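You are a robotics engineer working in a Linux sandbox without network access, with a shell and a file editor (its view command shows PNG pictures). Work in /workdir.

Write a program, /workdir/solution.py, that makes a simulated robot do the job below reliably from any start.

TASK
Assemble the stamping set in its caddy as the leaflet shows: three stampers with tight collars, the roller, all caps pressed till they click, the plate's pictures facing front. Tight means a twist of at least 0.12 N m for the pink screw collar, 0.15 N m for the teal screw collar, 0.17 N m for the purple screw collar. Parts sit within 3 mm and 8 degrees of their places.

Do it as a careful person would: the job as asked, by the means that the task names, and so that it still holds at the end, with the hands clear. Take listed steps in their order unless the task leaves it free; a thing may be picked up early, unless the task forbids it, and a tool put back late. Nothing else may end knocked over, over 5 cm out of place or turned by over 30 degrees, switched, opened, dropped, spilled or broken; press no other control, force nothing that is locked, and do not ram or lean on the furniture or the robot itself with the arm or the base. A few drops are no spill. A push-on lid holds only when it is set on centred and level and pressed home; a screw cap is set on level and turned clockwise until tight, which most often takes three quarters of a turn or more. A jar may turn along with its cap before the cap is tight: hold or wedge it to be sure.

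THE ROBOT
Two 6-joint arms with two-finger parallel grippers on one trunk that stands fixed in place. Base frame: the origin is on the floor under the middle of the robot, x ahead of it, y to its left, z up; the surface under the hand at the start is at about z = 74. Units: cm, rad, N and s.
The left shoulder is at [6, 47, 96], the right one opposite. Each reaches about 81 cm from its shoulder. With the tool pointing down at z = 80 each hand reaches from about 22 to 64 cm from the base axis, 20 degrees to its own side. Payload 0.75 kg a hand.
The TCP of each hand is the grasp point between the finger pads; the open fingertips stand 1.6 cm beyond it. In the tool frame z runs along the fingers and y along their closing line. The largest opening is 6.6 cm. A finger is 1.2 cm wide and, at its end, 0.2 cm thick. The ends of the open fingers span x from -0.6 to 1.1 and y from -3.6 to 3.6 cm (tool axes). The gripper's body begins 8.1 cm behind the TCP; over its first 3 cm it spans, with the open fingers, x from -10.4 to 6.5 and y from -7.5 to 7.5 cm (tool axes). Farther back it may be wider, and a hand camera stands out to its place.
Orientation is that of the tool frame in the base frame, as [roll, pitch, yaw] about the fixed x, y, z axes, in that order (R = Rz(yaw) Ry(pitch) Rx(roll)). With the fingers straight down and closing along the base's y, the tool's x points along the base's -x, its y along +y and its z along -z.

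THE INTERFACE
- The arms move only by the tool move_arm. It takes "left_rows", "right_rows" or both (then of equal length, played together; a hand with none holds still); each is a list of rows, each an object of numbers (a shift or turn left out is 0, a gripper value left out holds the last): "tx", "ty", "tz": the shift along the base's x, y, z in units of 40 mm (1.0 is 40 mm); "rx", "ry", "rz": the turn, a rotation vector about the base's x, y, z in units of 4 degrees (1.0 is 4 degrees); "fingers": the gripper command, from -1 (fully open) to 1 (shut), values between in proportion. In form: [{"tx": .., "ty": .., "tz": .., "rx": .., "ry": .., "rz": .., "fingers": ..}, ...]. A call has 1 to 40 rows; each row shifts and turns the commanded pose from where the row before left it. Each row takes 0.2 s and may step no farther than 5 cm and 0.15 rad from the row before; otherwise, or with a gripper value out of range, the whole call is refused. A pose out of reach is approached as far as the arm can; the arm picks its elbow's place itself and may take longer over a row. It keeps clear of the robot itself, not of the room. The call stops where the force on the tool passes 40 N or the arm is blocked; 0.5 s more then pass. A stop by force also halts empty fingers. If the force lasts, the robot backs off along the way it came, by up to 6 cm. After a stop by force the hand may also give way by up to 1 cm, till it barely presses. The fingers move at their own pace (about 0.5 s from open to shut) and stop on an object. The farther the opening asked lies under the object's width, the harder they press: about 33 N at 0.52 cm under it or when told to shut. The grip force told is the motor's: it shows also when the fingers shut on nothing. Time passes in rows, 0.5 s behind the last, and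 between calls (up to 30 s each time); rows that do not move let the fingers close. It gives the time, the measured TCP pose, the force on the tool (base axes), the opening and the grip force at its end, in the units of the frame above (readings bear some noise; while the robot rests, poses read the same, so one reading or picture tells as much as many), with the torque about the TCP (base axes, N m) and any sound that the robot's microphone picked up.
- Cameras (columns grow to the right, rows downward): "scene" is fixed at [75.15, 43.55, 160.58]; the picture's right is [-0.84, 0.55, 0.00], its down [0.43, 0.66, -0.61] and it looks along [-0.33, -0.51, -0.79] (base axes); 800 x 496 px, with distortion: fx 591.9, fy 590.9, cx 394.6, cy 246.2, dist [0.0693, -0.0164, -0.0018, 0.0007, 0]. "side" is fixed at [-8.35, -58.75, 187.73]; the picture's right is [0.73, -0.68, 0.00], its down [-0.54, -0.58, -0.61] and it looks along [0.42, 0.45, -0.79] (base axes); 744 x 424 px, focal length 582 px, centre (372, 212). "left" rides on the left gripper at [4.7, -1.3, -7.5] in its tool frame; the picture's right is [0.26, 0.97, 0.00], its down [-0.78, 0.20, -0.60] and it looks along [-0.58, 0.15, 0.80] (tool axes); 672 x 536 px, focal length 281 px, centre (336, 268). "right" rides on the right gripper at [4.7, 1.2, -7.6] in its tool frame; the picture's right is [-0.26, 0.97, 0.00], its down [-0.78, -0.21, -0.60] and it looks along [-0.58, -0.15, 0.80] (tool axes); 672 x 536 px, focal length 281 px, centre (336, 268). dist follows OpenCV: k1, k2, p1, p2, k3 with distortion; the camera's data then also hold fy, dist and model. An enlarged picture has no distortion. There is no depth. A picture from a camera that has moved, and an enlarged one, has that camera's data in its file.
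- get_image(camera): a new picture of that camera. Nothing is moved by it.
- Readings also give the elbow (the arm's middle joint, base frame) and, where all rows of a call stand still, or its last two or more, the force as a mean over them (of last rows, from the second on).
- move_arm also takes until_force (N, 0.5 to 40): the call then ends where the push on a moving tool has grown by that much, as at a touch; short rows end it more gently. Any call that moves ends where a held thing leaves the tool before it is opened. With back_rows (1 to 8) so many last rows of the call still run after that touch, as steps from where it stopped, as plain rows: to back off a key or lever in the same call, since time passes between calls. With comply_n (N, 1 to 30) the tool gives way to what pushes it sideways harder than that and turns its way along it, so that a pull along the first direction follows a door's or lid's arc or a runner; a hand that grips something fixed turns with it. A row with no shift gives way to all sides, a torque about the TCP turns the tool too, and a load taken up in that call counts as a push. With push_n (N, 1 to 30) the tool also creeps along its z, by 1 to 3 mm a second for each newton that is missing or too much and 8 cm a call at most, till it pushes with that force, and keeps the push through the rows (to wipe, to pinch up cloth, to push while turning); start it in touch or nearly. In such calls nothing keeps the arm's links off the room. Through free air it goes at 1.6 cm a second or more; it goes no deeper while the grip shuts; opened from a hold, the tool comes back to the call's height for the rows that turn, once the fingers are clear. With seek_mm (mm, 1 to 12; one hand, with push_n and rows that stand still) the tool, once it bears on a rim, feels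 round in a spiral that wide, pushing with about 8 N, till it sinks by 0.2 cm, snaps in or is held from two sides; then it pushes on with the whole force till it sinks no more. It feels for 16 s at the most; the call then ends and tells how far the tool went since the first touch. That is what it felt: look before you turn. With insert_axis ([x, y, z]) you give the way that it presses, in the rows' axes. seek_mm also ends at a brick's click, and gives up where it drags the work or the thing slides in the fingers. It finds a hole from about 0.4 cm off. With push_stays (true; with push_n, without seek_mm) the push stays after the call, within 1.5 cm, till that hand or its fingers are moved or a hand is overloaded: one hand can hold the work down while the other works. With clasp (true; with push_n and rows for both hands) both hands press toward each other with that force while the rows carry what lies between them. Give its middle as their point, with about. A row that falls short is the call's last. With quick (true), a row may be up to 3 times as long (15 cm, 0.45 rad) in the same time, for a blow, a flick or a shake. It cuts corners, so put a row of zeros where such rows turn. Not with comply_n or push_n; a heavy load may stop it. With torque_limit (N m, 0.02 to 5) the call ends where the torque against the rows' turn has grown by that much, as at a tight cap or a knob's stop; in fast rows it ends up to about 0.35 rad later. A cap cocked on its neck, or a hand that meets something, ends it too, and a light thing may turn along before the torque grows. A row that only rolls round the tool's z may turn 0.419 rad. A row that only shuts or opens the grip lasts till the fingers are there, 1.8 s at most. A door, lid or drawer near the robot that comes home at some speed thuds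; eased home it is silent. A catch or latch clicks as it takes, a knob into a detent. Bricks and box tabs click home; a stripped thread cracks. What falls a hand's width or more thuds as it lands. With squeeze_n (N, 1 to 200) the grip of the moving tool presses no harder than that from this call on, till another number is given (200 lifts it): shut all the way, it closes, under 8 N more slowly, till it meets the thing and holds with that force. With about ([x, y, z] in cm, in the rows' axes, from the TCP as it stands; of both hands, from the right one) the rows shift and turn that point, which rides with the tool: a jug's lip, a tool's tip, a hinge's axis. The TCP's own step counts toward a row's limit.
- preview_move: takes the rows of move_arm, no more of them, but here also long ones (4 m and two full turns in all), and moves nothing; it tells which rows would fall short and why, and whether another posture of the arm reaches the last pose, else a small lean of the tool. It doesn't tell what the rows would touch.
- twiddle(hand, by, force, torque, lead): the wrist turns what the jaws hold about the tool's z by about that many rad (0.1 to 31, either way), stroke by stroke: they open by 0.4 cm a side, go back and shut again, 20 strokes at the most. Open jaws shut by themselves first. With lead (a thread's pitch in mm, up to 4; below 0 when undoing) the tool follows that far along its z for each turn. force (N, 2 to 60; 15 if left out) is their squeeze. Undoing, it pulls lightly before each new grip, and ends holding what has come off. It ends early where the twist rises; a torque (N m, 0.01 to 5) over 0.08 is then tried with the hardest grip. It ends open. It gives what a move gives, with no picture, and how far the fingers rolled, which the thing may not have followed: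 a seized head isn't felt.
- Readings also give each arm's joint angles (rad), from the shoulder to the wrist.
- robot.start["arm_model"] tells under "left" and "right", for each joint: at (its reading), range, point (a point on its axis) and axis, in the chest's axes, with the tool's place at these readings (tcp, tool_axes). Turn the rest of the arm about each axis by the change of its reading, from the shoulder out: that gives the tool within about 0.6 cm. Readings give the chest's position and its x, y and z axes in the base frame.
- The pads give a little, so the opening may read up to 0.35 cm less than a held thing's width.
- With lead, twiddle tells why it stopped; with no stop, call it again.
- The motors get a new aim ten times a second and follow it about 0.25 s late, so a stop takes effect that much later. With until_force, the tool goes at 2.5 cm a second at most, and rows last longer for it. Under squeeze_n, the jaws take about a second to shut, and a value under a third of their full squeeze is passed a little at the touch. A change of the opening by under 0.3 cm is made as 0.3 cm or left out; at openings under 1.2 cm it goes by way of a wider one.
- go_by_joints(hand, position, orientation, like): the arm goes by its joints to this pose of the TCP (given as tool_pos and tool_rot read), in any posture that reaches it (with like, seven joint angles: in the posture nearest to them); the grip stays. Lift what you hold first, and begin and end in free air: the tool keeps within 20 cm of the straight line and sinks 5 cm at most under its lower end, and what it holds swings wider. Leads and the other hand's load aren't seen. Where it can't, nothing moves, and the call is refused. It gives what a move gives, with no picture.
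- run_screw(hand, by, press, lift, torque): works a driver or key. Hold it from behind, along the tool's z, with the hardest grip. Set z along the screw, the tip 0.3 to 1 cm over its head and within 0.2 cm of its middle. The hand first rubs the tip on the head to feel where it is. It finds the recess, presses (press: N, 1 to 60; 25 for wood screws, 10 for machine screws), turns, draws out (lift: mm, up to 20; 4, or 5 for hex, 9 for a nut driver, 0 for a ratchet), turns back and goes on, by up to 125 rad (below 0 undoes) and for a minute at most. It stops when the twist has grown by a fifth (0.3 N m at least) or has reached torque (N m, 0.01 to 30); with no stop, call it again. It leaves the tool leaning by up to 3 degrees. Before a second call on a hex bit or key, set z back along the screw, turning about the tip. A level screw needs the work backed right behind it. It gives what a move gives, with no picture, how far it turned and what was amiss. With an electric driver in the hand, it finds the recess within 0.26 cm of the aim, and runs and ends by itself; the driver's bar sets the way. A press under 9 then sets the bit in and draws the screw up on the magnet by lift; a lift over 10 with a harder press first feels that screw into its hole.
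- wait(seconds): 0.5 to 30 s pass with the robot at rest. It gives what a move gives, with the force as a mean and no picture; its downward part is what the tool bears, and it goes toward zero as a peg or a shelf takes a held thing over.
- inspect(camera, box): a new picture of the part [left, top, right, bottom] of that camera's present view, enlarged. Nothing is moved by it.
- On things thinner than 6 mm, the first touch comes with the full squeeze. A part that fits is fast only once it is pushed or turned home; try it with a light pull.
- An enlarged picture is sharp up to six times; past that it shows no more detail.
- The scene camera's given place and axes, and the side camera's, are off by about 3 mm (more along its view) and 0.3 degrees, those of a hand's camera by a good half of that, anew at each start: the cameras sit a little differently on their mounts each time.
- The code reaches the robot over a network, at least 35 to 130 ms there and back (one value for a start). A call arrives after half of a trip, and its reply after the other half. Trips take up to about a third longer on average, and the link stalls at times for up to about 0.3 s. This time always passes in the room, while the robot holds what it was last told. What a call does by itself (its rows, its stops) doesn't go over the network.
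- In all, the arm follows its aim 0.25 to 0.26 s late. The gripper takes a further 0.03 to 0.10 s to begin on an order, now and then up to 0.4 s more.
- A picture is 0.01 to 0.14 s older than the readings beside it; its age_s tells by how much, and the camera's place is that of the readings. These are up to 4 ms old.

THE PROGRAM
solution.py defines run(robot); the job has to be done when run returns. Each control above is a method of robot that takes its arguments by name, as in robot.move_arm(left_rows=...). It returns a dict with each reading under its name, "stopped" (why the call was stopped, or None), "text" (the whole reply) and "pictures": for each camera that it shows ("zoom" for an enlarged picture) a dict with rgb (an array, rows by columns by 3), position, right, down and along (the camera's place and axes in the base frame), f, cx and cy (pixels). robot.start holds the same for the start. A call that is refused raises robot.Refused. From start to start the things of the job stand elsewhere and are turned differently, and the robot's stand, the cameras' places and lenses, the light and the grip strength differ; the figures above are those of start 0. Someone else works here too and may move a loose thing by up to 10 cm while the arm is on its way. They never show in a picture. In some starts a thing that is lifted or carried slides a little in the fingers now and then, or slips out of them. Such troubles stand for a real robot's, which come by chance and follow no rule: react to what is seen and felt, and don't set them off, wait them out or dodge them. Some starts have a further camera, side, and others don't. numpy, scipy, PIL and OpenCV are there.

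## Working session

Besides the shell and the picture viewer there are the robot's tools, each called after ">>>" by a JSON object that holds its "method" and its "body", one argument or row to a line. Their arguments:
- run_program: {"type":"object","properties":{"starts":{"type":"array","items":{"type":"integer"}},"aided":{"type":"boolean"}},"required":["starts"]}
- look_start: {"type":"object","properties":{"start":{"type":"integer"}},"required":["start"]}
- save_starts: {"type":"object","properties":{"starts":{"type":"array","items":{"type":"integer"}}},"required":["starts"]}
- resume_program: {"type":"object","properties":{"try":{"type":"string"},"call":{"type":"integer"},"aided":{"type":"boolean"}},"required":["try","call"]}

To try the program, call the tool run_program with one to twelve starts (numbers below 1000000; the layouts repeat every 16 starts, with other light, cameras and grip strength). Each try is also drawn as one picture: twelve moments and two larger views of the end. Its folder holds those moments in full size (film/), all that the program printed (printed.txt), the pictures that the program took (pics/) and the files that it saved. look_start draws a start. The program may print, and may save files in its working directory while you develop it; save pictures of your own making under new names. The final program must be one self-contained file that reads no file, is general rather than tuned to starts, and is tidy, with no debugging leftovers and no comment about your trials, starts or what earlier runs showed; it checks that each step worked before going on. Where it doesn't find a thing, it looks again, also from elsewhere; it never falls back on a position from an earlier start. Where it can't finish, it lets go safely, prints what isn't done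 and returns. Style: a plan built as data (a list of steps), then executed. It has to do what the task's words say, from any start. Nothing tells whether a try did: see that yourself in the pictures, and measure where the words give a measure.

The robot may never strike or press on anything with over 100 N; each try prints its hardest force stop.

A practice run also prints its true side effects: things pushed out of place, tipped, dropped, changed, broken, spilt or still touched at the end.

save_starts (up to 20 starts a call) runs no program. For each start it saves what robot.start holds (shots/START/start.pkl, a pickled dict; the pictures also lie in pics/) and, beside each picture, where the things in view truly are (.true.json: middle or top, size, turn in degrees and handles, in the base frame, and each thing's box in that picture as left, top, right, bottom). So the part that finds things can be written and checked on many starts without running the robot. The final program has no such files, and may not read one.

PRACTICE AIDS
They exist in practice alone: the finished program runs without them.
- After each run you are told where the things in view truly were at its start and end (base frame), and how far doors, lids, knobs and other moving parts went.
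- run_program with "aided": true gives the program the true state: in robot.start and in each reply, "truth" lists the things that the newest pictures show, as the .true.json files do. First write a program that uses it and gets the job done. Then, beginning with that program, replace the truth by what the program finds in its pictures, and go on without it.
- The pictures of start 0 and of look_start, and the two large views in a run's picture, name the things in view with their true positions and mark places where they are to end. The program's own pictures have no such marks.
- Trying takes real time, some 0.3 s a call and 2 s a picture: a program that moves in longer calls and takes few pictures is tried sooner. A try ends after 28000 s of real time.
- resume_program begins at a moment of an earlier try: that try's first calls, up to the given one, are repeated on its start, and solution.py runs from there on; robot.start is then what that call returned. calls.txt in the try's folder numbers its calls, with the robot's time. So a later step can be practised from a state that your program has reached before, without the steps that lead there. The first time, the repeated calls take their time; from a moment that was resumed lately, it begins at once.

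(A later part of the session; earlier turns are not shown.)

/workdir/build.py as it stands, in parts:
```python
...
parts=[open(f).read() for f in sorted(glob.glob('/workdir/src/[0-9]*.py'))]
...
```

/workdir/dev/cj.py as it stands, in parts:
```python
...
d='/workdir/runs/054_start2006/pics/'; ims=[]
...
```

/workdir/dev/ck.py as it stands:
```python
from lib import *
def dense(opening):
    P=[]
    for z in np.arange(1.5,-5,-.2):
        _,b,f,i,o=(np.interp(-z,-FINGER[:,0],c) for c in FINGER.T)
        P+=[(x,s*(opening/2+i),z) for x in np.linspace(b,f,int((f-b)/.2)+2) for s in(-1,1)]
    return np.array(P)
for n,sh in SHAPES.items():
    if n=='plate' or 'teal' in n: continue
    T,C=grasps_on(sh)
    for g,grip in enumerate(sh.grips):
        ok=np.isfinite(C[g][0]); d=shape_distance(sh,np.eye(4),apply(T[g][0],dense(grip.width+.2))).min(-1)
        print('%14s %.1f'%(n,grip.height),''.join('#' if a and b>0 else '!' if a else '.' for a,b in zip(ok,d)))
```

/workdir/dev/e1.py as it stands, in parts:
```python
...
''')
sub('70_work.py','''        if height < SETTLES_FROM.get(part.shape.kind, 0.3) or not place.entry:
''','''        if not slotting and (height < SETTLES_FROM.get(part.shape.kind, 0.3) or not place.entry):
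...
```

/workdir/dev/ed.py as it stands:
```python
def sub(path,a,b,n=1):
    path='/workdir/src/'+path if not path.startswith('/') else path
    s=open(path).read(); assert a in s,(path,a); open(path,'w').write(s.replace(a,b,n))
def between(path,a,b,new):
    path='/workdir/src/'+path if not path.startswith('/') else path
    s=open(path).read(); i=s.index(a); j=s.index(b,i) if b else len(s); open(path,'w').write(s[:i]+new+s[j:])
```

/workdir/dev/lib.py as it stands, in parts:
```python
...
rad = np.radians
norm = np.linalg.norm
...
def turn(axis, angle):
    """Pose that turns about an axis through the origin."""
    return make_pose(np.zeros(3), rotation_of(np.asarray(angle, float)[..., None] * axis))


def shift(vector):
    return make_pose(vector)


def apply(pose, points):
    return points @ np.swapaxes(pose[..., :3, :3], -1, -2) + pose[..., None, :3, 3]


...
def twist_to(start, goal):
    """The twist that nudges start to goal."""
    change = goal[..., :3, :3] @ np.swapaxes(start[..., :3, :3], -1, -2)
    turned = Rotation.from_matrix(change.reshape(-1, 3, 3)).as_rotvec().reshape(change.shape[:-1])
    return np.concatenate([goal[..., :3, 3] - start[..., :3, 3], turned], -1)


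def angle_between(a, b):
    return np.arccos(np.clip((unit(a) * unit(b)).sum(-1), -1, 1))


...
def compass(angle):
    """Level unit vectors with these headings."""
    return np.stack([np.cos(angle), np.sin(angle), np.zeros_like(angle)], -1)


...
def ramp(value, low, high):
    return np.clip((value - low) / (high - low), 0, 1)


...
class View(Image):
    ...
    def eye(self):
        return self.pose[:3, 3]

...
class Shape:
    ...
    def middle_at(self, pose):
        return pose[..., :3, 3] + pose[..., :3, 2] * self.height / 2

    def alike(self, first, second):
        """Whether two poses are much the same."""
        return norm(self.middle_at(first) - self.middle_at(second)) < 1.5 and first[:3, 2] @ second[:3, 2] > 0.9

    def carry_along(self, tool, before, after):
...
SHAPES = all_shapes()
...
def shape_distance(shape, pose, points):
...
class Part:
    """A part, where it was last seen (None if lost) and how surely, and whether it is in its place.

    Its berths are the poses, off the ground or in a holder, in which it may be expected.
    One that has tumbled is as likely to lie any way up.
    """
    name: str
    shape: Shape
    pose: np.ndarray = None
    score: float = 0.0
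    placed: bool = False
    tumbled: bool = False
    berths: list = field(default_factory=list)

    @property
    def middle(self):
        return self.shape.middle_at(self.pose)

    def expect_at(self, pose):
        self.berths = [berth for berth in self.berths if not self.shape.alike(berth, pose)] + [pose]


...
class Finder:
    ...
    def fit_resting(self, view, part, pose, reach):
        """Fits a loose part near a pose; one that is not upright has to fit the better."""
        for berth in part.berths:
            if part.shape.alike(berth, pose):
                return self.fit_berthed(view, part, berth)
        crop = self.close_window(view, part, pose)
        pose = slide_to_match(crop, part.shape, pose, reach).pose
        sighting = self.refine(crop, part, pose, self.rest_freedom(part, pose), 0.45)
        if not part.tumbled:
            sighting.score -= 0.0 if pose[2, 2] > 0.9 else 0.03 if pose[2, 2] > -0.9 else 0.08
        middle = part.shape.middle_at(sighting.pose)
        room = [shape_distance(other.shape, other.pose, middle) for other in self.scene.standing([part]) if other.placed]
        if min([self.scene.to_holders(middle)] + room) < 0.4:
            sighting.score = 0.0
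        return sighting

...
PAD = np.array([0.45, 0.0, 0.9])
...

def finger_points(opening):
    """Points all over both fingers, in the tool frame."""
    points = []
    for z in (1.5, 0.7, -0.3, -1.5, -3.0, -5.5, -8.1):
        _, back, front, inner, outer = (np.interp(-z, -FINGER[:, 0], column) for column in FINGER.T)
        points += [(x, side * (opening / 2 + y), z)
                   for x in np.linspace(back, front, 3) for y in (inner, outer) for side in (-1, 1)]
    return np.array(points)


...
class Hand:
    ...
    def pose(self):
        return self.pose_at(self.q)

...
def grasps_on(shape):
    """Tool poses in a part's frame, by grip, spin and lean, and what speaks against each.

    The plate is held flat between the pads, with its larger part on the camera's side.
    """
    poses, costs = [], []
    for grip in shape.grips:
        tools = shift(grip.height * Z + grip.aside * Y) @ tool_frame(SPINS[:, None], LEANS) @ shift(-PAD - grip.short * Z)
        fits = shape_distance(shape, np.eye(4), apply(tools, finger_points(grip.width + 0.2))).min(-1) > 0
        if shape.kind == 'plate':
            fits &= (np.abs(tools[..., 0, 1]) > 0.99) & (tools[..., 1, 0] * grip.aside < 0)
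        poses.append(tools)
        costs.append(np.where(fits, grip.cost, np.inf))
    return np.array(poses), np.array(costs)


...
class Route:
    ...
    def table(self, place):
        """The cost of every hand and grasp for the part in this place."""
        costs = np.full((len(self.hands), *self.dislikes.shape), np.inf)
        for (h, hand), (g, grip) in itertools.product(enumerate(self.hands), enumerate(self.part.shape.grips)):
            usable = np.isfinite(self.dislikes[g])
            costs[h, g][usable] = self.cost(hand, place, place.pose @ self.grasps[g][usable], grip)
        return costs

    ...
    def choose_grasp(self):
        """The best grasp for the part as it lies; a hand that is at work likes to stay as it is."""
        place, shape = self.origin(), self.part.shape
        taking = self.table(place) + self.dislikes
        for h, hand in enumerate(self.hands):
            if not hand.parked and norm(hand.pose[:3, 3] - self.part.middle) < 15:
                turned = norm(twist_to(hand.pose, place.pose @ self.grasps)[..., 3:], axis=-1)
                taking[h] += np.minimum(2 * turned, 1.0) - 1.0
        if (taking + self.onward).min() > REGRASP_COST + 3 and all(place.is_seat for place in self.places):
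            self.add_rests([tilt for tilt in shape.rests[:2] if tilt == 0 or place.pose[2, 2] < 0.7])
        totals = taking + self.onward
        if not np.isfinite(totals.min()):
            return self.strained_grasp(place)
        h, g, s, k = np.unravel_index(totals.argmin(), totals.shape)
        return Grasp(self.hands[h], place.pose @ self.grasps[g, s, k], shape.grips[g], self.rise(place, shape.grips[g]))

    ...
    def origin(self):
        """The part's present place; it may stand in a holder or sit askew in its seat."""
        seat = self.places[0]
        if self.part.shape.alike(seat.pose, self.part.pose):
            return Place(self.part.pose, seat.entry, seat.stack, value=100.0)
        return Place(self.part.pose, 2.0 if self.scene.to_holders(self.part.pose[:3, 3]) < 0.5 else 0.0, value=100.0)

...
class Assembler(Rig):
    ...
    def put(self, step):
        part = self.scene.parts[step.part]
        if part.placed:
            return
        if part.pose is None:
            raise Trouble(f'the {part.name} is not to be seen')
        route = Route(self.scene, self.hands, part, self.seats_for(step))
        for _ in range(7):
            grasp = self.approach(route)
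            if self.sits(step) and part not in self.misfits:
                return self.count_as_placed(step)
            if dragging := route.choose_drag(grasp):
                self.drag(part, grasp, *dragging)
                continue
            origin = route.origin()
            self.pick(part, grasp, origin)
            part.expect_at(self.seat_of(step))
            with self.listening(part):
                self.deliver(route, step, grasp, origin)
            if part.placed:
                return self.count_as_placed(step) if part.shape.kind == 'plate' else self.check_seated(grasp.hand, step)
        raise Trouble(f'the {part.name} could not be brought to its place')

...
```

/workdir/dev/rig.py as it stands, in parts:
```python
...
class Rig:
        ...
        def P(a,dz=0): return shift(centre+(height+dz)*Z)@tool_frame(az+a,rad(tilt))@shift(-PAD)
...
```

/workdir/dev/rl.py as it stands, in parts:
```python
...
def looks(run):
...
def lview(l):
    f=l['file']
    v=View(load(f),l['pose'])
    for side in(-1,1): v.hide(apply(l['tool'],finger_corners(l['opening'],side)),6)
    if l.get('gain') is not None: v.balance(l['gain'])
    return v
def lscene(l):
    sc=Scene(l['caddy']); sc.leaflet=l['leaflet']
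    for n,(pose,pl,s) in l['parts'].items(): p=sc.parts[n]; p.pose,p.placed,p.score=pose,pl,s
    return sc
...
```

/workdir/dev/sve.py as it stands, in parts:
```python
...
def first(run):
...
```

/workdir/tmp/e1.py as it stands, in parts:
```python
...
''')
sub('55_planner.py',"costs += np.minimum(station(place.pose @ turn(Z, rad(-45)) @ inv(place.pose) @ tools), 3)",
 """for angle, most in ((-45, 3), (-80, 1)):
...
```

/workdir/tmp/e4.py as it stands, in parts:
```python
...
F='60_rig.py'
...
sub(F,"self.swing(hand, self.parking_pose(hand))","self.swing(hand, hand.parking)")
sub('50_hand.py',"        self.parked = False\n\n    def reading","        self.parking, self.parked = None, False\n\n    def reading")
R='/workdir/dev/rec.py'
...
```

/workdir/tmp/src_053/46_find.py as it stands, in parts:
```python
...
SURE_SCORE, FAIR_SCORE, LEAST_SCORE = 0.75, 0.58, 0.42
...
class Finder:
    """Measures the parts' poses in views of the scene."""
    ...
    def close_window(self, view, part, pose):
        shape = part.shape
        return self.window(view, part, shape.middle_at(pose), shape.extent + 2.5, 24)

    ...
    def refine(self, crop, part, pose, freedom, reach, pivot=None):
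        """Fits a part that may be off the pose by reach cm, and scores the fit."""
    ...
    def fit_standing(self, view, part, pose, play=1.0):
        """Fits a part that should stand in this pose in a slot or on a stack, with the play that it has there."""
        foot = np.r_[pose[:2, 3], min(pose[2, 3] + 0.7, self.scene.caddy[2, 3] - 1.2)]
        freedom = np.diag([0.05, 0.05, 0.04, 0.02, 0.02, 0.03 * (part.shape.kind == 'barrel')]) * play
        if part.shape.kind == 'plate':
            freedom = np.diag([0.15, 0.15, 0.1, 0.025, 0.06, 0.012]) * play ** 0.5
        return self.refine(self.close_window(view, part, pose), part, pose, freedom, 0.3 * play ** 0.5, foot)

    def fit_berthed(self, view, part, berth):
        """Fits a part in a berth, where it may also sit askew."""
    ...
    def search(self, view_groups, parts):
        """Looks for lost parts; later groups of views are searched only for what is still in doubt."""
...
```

View /workdir/tmp/a.png

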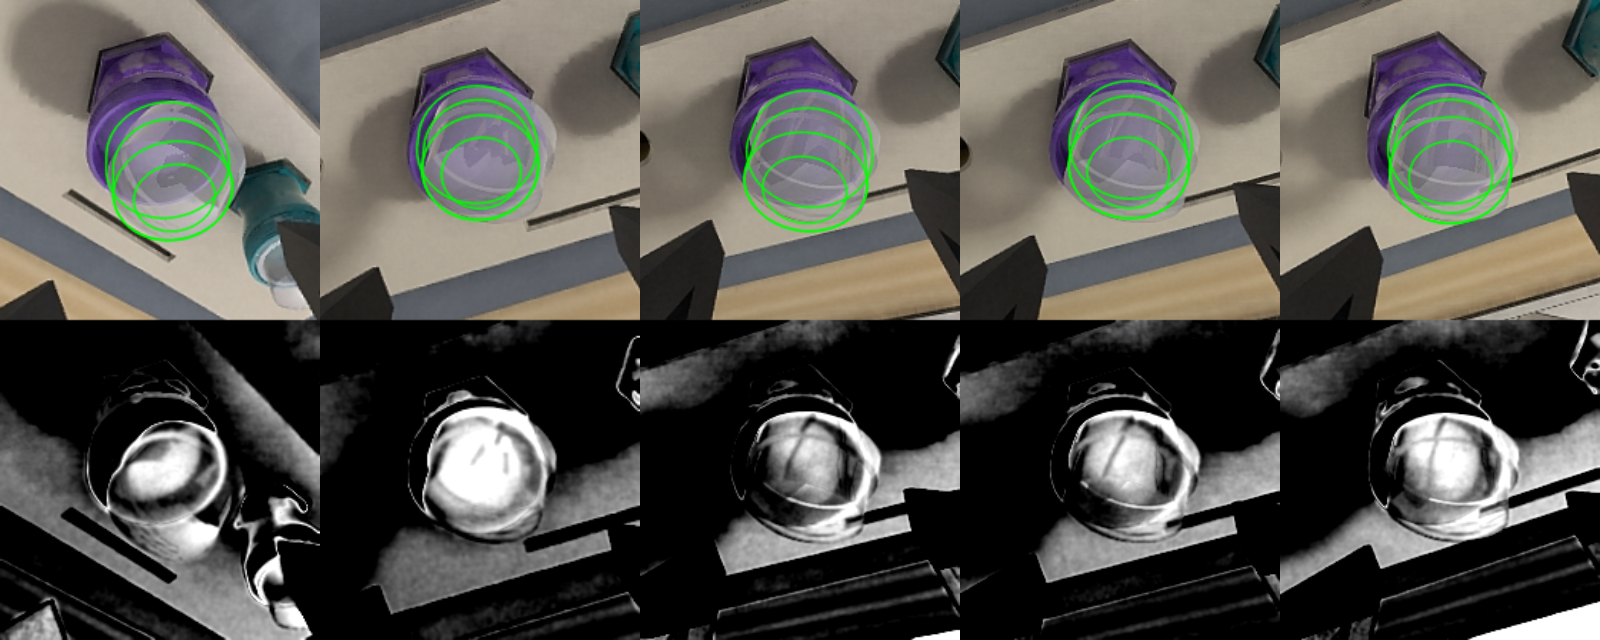

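```bash
cd /workdir/dev; python - <<'E'
from ed import *
between('46_find.py','    def fit_berthed','    def fit_wedged','''    def fit_berthed(self, view, part, berth):
        """Fits a part in a berth, where it may also sit askew or, if it fits badly, be cocked on one side of the rim."""
        straight, shape = self.fit_standing(view, part, berth), part.shape
        if straight.score > SURE_SCORE and shape.kind != 'plate':
            return straight
        crop, starts = self.close_window(view, part, berth), [(shift(0.3 * Z) @ berth, 1.0)]
        if straight.score < FAIR_SCORE and shape.kind in ('jelly', 'collar', 'cap'):
            starts += [(shift(0.6 * Z + 0.4 * side) @ berth @ turn(np.cross(side, Z) @ berth[:3, :3], 0.3), 0.5)
                       for side in compass(rad(np.arange(0, 360, 45)))]
        freedom = np.diag([0.4, 0.4, 0.4, 0.15, 0.15, 0.2 * bool(shape.symmetry)])
        askew = max((self.refine(crop, part, start, freedom, reach) for start, reach in starts), key=lambda s: s.score)
        askew.score -= 0.08
        return max(straight, askew, key=lambda s: s.score)

''')
E
cd ..; python build.py; cd dev; python cj.py
cat > cl.py <<'E'
from rl import *
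import sys,os,re
from multiprocessing import Pool
cv2.setNumThreads(1)
def work(d):
    L={l['n']:l for l in looks(os.path.basename(d))}; res=[]
    for line in open(d+'/log.txt'):
        m=re.search(r'#(\d+) measure_seated (\w+ (?:jelly|collar|cap)) s(\S+) sup(\S+)',line)
        if not m or int(m[1]) not in L: continue
        l=L[int(m[1])]; v=lview(l); sc=lscene(l); p=sc.parts[m[2]]; F=Finder(sc); t=l['truth'][m[2]]
        a=F.fit_standing(v,p,p.pose); s=F.fit_berthed(v,p,p.pose)
        res.append((d[-13:],m[1],m[2],a.score,a.support,s.score,s.support,np.degrees(angle_between(s.pose[:3,2],Z)),s.pose[2,3]-p.pose[2,3],t['tilt']))
    return res
if __name__=='__main__':
    D=[os.path.dirname(f) for p in sys.argv[1:] for f in sorted(glob.glob(f'/workdir/runs/{p}*/looks.pkl'))]
    with Pool(2) as P: R=sum(P.map(work,D,1),[])
    print(len(R))
    for r in R:
        if r[7]>8 or abs(r[8])>.3 or r[9]>6: print(*r[:3],'straight %.2f/%.2f best %.2f/%.2f tilt %.0f dz %.2f true tilt %d'%r[3:])
    for k in('jelly','collar','cap'): print(k,np.percentile([r[3] for r in R if k in r[2]],[0,3,10,25,50]))
E
export OMP_NUM_THREADS=1 OPENBLAS_NUM_THREADS=1; time python cl.py 048 052 053
```

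```text
3516 1.00 s 0.38 sup 0.57 [51.82 -5.23 81.92] [-0.09 -0.39  0.92]
3541 1.00 s 0.52 sup 0.65 [51.76 -5.31 81.74] [ 0.26 -0.35  0.9 ]
3547 0.96 s 0.43 sup 0.79 [51.7  -5.2  81.96] [ 0.32 -0.35  0.88]
3578 0.96 s 0.48 sup 0.84 [51.7  -5.21 81.93] [ 0.32 -0.37  0.87]
3607 0.98 s 0.50 sup 0.75 [51.66 -5.22 82.05] [ 0.29 -0.36  0.89]
634
/048_start147 1249 pink cap straight 0.65/0.45 best 0.73/0.69 tilt 8 dz 0.32 true tilt 0
/048_start149 1120 purple cap straight 0.40/0.33 best 0.84/0.86 tilt 7 dz 0.15 true tilt 9
/048_start149 1294 purple cap straight 0.40/0.35 best 0.81/0.79 tilt 3 dz 0.38 true tilt 9
/048_start149 1300 purple cap straight 0.42/0.43 best 0.89/0.95 tilt 7 dz 0.29 true tilt 9
/048_start149 1383 purple cap straight 0.41/0.37 best 0.79/0.77 tilt 3 dz 0.39 true tilt 8
/048_start149 1389 purple cap straight 0.44/0.42 best 0.87/0.92 tilt 5 dz 0.33 true tilt 8
/048_start149 1440 purple cap straight 0.40/0.35 best 0.81/0.80 tilt 3 dz 0.38 true tilt 8
/048_start149 1446 purple cap straight 0.44/0.42 best 0.87/0.91 tilt 5 dz 0.35 true tilt 8
/048_start149 1494 purple cap straight 0.41/0.37 best 0.83/0.85 tilt 5 dz 0.35 true tilt 9
/048_start149 1500 purple cap straight 0.42/0.41 best 0.86/0.89 tilt 7 dz 0.32 true tilt 9
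/048_start149 1548 purple cap straight 0.41/0.38 best 0.81/0.81 tilt 2 dz 0.39 true tilt 9
/048_start149 1554 purple cap straight 0.43/0.40 best 0.88/0.94 tilt 6 dz 0.34 true tilt 9
/048_start149 1604 purple cap straight 0.40/0.37 best 0.81/0.81 tilt 2 dz 0.39 true tilt 8
/048_start149 1610 purple cap straight 0.41/0.40 best 0.86/0.89 tilt 6 dz 0.31 true tilt 8
/048_start150 894 pink collar straight 0.56/0.43 best 0.83/0.91 tilt 0 dz 0.37 true tilt 0
/048_start150 1223 pink cap straight 0.69/0.55 best 0.75/0.71 tilt 4 dz 0.37 true tilt 0
/048_start157 1103 pink cap straight 0.66/0.46 best 0.77/0.76 tilt 8 dz 0.31 true tilt 0
/048_start158 1179 pink cap straight 0.31/0.30 best 0.36/0.54 tilt 14 dz 0.39 true tilt 0
052_start1007 982 teal cap straight 0.52/0.37 best 0.83/0.89 tilt 8 dz 0.18 true tilt 8
/052_start166 1074 pink cap straight 0.67/0.48 best 0.74/0.71 tilt 2 dz 0.33 true tilt 0
/052_start172 1181 pink cap straight 0.37/0.21 best 0.80/0.82 tilt 11 dz 0.31 true tilt 9
/052_start172 1189 pink cap straight 0.49/0.33 best 0.86/0.93 tilt 11 dz 0.35 true tilt 9
/052_start178 1079 teal cap straight 0.42/0.35 best 0.83/0.88 tilt 8 dz 0.09 true tilt 7
/053_start195 1007 purple cap straight 0.47/0.37 best 0.86/0.92 tilt 6 dz 0.12 true tilt 7
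/053_start196 532 teal collar straight 0.46/0.30 best 0.80/0.83 tilt 14 dz 0.52 true tilt 14
/053_start196 540 teal collar straight 0.59/0.44 best 0.72/0.67 tilt 9 dz 0.49 true tilt 14
/053_start199 401 pink jelly straight 0.44/0.59 best 0.45/0.74 tilt 13 dz 0.02 true tilt 0
/053_start199 1050 teal cap straight 0.79/0.65 best 0.79/0.65 tilt 2 dz 0.03 true tilt 7
/053_start203 875 pink collar straight 0.62/0.50 best 0.73/0.74 tilt 10 dz 0.23 true tilt 0
jelly [0.22 0.44 0.64 0.69 0.74]
collar [0.4  0.59 0.71 0.81 0.86]
cap [0.22 0.41 0.67 0.91 0.95]
real	0m28.512s
user	0m53.308s
sys	0m1.753s
```

View /workdir/tmp/a.png

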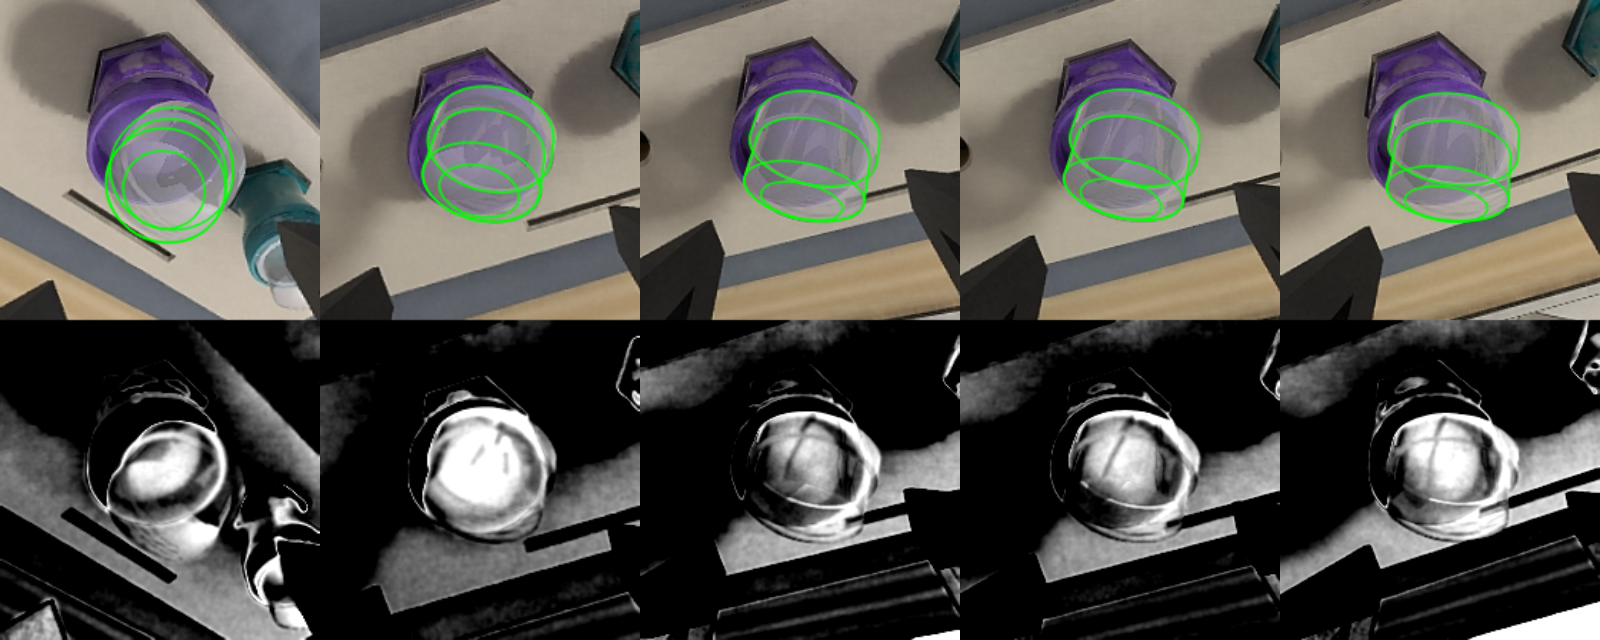

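```bash
cd /workdir/dev; python - <<'E'
from ed import *
sub('40_parts.py','''    def alike(self, first, second):
        """Whether two poses are much the same."""
        return norm(self.middle_at(first) - self.middle_at(second)) < 1.5 and first[:3, 2] @ second[:3, 2] > 0.9
''','''    def alike(self, first, second, most_tilt=26):
        """Whether two poses are much the same."""
        return norm(self.middle_at(first) - self.middle_at(second)) < 1.5 and first[:3, 2] @ second[:3, 2] > np.cos(rad(most_tilt))

    def sits_in(self, berth, pose):
        """Whether the part is in a berth, however askew."""
        return self.alike(berth, pose, 40)
''')
sub('46_find.py','if part.shape.alike(berth, pose):','if part.shape.sits_in(berth, pose):')
sub('55_planner.py','if self.part.shape.alike(seat.pose, self.part.pose):','if self.part.shape.sits_in(seat.pose, self.part.pose):')
sub('50_hand.py','''def finger_points(opening):
    """Points all over both fingers, in the tool frame."""
    points = []
    for z in (1.5, 0.7, -0.3, -1.5, -3.0, -5.5, -8.1):
''','''def finger_points(opening, sections=(1.5, 0.7, -0.3, -1.5, -3.0, -5.5, -8.1), across=3):
    """Points all over both fingers, in the tool frame."""
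    points = []
    for z in sections:
''')
sub('50_hand.py','np.linspace(back, front, 3)','np.linspace(back, front, across)')
sub('55_planner.py','''        fits = shape_distance(shape, np.eye(4), apply(tools, finger_points(grip.width + 0.2))).min(-1) > 0
''','''        fingers = finger_points(grip.width + 0.2, np.arange(1.5, -5.6, -0.25), 9)
        fits = np.tile(shape_distance(shape, np.eye(4), apply(tools[:, :], fingers)).min(-1) > 0, 1)
''')
sub('55_planner.py','np.tile(shape_distance(shape, np.eye(4), apply(tools[:, :], fingers)).min(-1) > 0, 1)','shape_distance(shape, np.eye(4), apply(tools, fingers)).min(-1) > 0')
sub('55_planner.py','''        """The best grasp for the part as it lies; a hand that is at work likes to stay as it is."""
        place, shape = self.origin(), self.part.shape
        taking = self.table(place) + self.dislikes
''','''        """The best grasp for the part as it lies, unlike those tried there; a hand that is at work likes to stay as it is."""
        place, shape = self.origin(), self.part.shape
        taking = self.table(place) + self.dislikes
        for tool in self.part.tried_grasps:
            apart = twist_to(tool @ shift(PAD), place.pose @ self.grasps @ shift(PAD))
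            taking += 2.5 * ramp(norm(apart[..., :3], axis=-1), 1.2, 0.6) * ramp(norm(apart[..., 3:], axis=-1), 0.5, 0.15)
''')
sub('45_scene.py','''    berths: list = field(default_factory=list)
''','''    berths: list = field(default_factory=list)
    tried_grasps: list = field(default_factory=list)
''')
sub('70_work.py','''            origin = route.origin()
''','''            origin = route.origin()
            part.tried_grasps.append(grasp.tool)
''')
E
cd ..; python build.py; cd dev; python ck.py | grep -v '^.\{19\}#\{41\}$'; python - <<'E'
from lib import *
import time
for n in('handle','plate','purple barrel'):
    t=time.time(); T,C=grasps_on(SHAPES[n]); print(n,time.time()-t,np.isfinite(C).sum((1,2)))
E
python lg.py 055 2007 60 420 | grep -v "land\|place \|grasp" | cut -c1-150
```

```text
    pink jelly 1.9 ###..###############################..###
    pink jelly 1.6 .......!#########################!.......
 purple barrel 0.9 .........................................
  purple jelly 1.9 ###..###############################..###
  purple jelly 1.6 ........#########################........
        handle 7.4 .......###########################.......
        handle 8.6 ....#################################....
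        handle 3.4 ############.................############
handle 0.8336567878723145 [648 792 576]
plate 0.33757519721984863 [41 41 41 41]
purple barrel 0.5494694709777832 [984   0]
 #61 locate s0.89 [44.08 19.54 77.46] err [ 0.09 -0.43 0.06] tilt 1/0 dyaw -0
 #65 locate s0.89 [44.08 19.67 77.48] err [ 0.09 -0.29 0.08] tilt 1/0 dyaw -1
 #71 held s0.71 sup0.73 w4.01 foot [3.88 0.02 3.71] err [ 0.12 -0.21 0.11] tilt 1/0 dyaw 0
 #73 held s0.73 sup0.85 w4.01 foot [3.86 0.03 3.73] err [ 0.15 -0.29 0.12] tilt 1/1 dyaw 0
 #78 held s0.81 sup0.74 w4.01 foot [4.22 0.01 3.93] slide 0.4 err [-0.03 -0.07 0.15] tilt 1/0 dyaw -0
 #87 held s0.75 sup0.68 w4.01 foot [4.22 0.01 3.92] slide 0.4 err [ 0.03 -0.02 0.13] tilt 0/1 dyaw 0
 #96 held s0.80 sup0.71 w4.01 foot [4.21 0.01 3.92] slide 0.4 err [-0.04 -0.05 0.15] tilt 1/1 dyaw 0
 #105 held s0.77 sup0.74 w4.01 foot [4.3 0.02 4.28] slide 0.7 err [ 0.04 -0.1 0.14] tilt 1/1 dyaw -0
 #114 held s0.83 sup0.80 w4.01 foot [4.28 0.01 4.31] slide 0.7 err [ 0.13 -0.14 0.1 ] tilt 1/1 dyaw -1
 #123 held s0.84 sup0.82 w4.01 foot [4.28 0.01 4.34] slide 0.7 err [ 0.14 -0.1 0.07] tilt 1/1 dyaw -1
 #129 held s0.83 sup0.83 w4.01 foot [ 4.41 -0. 4.18] slide 0.7 err [ 0.09 -0.03 0.14] tilt 2/1 dyaw 0
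 #132 held s0.81 sup0.86 w4.01 foot [ 4.42 -0.01 4.15] slide 0.7 err [ 0.1 -0.01 0.2 ] tilt 1/1 dyaw -0
 #132 insert from [ 0.21 -0.12 0.53] [-0. 0. -0.4] true [ 0.11 -0.11 0.32]
 #133 INS purple barrel rest 0.17 F [-1. -0. 2.] | 27 d44,-26
 TROUBLE #133 the purple barrel has slid in the fingers
 #154 survey 1s caddy [ 48.09 -11.34 77.2 ] leaflet [65.21 -5.96]
STEP 1 put teal barrel #154 t229
 #160 locate s0.89 [ 57.85 -14.74 77.39] err [ 0.25 0.2 -0.01] tilt 1/0 dyaw -1
 #166 look right fix [-0.79 -0.28 1.5 ] [ 1.24 -1.7 0.21]
 #166 locate s0.89 [ 57.79 -14.75 77.64] err [0.2 0.18 0.24] tilt 3/0 dyaw -0
 TROUBLE #173 the fingers are 2.8 cm apart and do not hold the part
 #194 survey 1s caddy [ 48.09 -11.34 77.2 ] leaflet [65.21 -5.96]
STEP 2 put pink barrel #194 t274
 #200 locate s0.94 [51.43 9.56 77.48] err [0.24 0.09 0.08] tilt 1/0 dyaw -1
 #206 locate s0.94 [51.39 9.55 77.57] err [0.2 0.08 0.17] tilt 1/0 dyaw -1
 #210 down [ 0.07 0.18 -0.18] [-0.81 0.89 1.09 0.43 0.93 -0.87] F [-6.9 8. 2.9]
 #212 held s0.81 sup0.76 w2.48 foot [ 2.07 -0.18 4.83] err [0.29 0.09 0.15] tilt 1/3 dyaw -0
 #214 held s0.80 sup0.77 w2.48 foot [ 2.07 -0.19 4.85] err [ 0.21 -0. 0.03] tilt 2/3 dyaw -1
 #219 held s0.80 sup0.79 w2.48 foot [ 2.06 -0.17 4.89] err [ 0.01 -0.08 0.05] tilt 1/1 dyaw -0
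 #228 held s0.81 sup0.78 w2.48 foot [ 2.06 -0.17 4.88] err [ 0.07 -0.05 0.01] tilt 0/1 dyaw -1
 #237 held s0.82 sup0.79 w2.48 foot [ 2.06 -0.17 4.88] err [ 0.09 -0.08 0.06] tilt 0/0 dyaw -0
 #237 insert from [-0.05 -0.01 2.06] [-0.3 0. 0. ] true [-0.14 0.09 2. ]
 #240 INS pink barrel seat 0.05 F [ 0. -1. 5.] | 12 d1,0 | -0 d0,3 | 15 d4,-1
 #245 measure_seated pink barrel s0.92 sup0.96 moved [ 0.02 -0.03 0.04] err [ 0.1 -0.06 0.04] tilt 1/0 dyaw -0
 => truth [46.6, -1.7, 78.2] tilt 0 yaw -150.0 off seat [-0.04 -0.01 -0. ]
STEP 0 put purple barrel #245 t351
 #251 locate s0.92 [44.69 19.25 77.65] err [ 0.1 -0.02 0.25] tilt 1/0 dyaw -0
 #257 locate s0.92 [44.7 19.22 77.58] err [ 0.11 -0.04 0.18] tilt 1/0 dyaw -1
 #263 held s0.80 sup0.85 w4.01 foot [3.91 0.01 3.64] err [0.17 0.07 0.19] tilt 1/0 dyaw 0
 #265 held s0.82 sup0.88 w4.01 foot [3.91 0.02 3.65] err [0.19 0.03 0.14] tilt 1/0 dyaw -0
 #270 held s0.78 sup0.66 w4.01 foot [3.85 0.03 3.72] err [0.18 0.32 0.1 ] tilt 1/2 dyaw 0
 #273 held s0.81 sup0.70 w4.01 foot [3.87 0.02 3.68] err [0.08 0.35 0.09] tilt 1/1 dyaw 0
 #273 insert from [-0. 0. 0.51] [ 0.2 -0.5 -0.1] true [-0.11 -0.36 0.42]
 #274 INS purple barrel rest -0.05 F [-5. 7. 4.] | 5 d6,-4
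 #283 locate s0.92 [44.88 19.27 77.4 ] err [0.19 0.41 0. ] tilt 1/0 dyaw -1
 #289 locate s0.92 [44.98 19.36 77.4 ] err [ 0.29 0.5 -0. ] tilt 1/0 dyaw -3
 #297 held s0.83 sup0.76 w4.01 foot [4.03 0.03 3.44] err [0.09 0.42 0.03] tilt 2/0 dyaw -1
 #299 held s0.81 sup0.73 w4.01 foot [4.03 0.04 3.43] err [0.19 0.34 0.08] tilt 2/0 dyaw -2
 #302 held s0.77 sup0.62 w4.01 foot [4.02 0.04 3.43] err [0.13 0.29 0.08] tilt 1/1 dyaw -2
 #305 held s0.77 sup0.62 w4.01 foot [4.03 0.03 3.42] err [0.07 0.28 0.11] tilt 1/1 dyaw -1
 #305 insert from [-0. 0.09 0.51] [ 0.1 -0.4 0.6] true [-0.09 -0.2 0.4 ]
 #306 INS purple barrel rest 0.10 F [-4. 5. 6.] | 20 d-1,21
 #315 locate s0.92 [45.08 19.63 77.45] err [0.19 0.46 0.05] tilt 1/0 dyaw -4
 #321 locate s0.92 [45.05 19.64 77.47] err [0.16 0.47 0.07] tilt 0/0 dyaw -3
 #329 held s0.80 sup0.69 w4.03 foot [4.06 0.02 3.35] err [0.15 0.36 0.09] tilt 2/0 dyaw -2
 #331 held s0.76 sup0.62 w4.03 foot [4.05 0.03 3.36] err [0.15 0.35 0.09] tilt 2/0 dyaw -1
 #336 held s0.79 sup0.81 w4.03 foot [4.07 0.01 3.33] err [0.12 0.05 0.27] tilt 1/1 dyaw -1
 #339 held s0.75 sup0.79 w4.03 foot [4.06 0.01 3.32] err [0.15 0.16 0.27] tilt 0/2 dyaw -1
 #339 insert from [-0.03 -0.02 0.5 ] [-0.1 0.3 -0.1] true [-0.16 -0.17 0.23]
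 #340 INS purple barrel rest 0.21 F [-8. 3. 7.] | 31 d8,-5
 #349 locate s0.92 [45.12 19.49 77.59] err [ 0.12 -0.07 0.19] tilt 1/0 dyaw -1
 #353 locate s0.92 [45.12 19.54 77.61] err [ 0.13 -0.03 0.21] tilt 1/0 dyaw -1
 #361 held s0.76 sup0.83 w4.01 foot [ 3.9 -0.01 3.66] err [0.1 0.07 0.21] tilt 0/0 dyaw -1
 #363 held s0.85 sup0.93 w4.01 foot [3.89 0.01 3.68] err [0.1 0.1 0.23] tilt 1/1 dyaw -0
 #366 held s0.84 sup0.90 w4.01 foot [3.88 0.01 3.68] err [0.18 0.06 0.22] tilt 1/2 dyaw 0
 #369 held s0.81 sup0.91 w4.01 foot [3.89 0. 3.67] err [0.09 0.11 0.21] tilt 1/2 dyaw -0
 #369 insert from [0.17 0.14 0.6 ] [-0.1 -0.3 0.1] true [0.07 0.03 0.39]
 #370 INS purple barrel rest 0.04 F [-7. 4. 5.] | 14 d18,12
 #379 locate s0.92 [45.34 19.7 77.67] err [0.15 0.04 0.27] tilt 0/0 dyaw -1
 #385 locate s0.92 [45.31 19.67 77.6 ] err [0.12 0.01 0.2 ] tilt 1/0 dyaw -1
 #391 down [-0.16 0.17 -0.41] [-0.32 0.76 1.61 -0.96 1.1 2.31] F [-2.2 0.6 2.8]
 #393 held s0.72 sup0.75 w4.01 foot [3.46 0.02 3.36] err [0.13 0.16 0.22] tilt 1/0 dyaw -0
 #395 held s0.81 sup0.88 w4.01 foot [3.45 0.03 3.39] err [0.1 0.04 0.16] tilt 1/0 dyaw -0
 #398 held s0.83 sup0.89 w4.01 foot [3.45 0.03 3.4 ] err [0.14 0.08 0.17] tilt 2/3 dyaw -1
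 #401 held s0.83 sup0.91 w4.01 foot [3.46 0.02 3.39] err [0.21 0.14 0.15] tilt 2/3 dyaw 0
 #401 insert from [0.09 0.05 0.55] [ 0.4 0.2 -0. ] true [-0.12 -0.11 0.4 ]
 #402 INS purple barrel rest 0.08 F [-3. 2. 4.] | 18 d21,0
 TROUBLE #411 the purple barrel is not where it was
```

```bash
cd /workdir && ls && wc -l src/*.py && ls tries | tail -5
```

```text
build.py
dev
pics
runs
shots
solution.py
src
start0
tmp
   105 src/10_geometry.py
   130 src/20_arm.py
   291 src/30_view.py
   177 src/35_caddy.py
   185 src/40_parts.py
   127 src/45_scene.py
   342 src/46_find.py
   237 src/50_hand.py
   272 src/55_planner.py
   290 src/60_rig.py
   594 src/70_work.py
  2750 totalls: cannot access 'tries': No such file or directory
```

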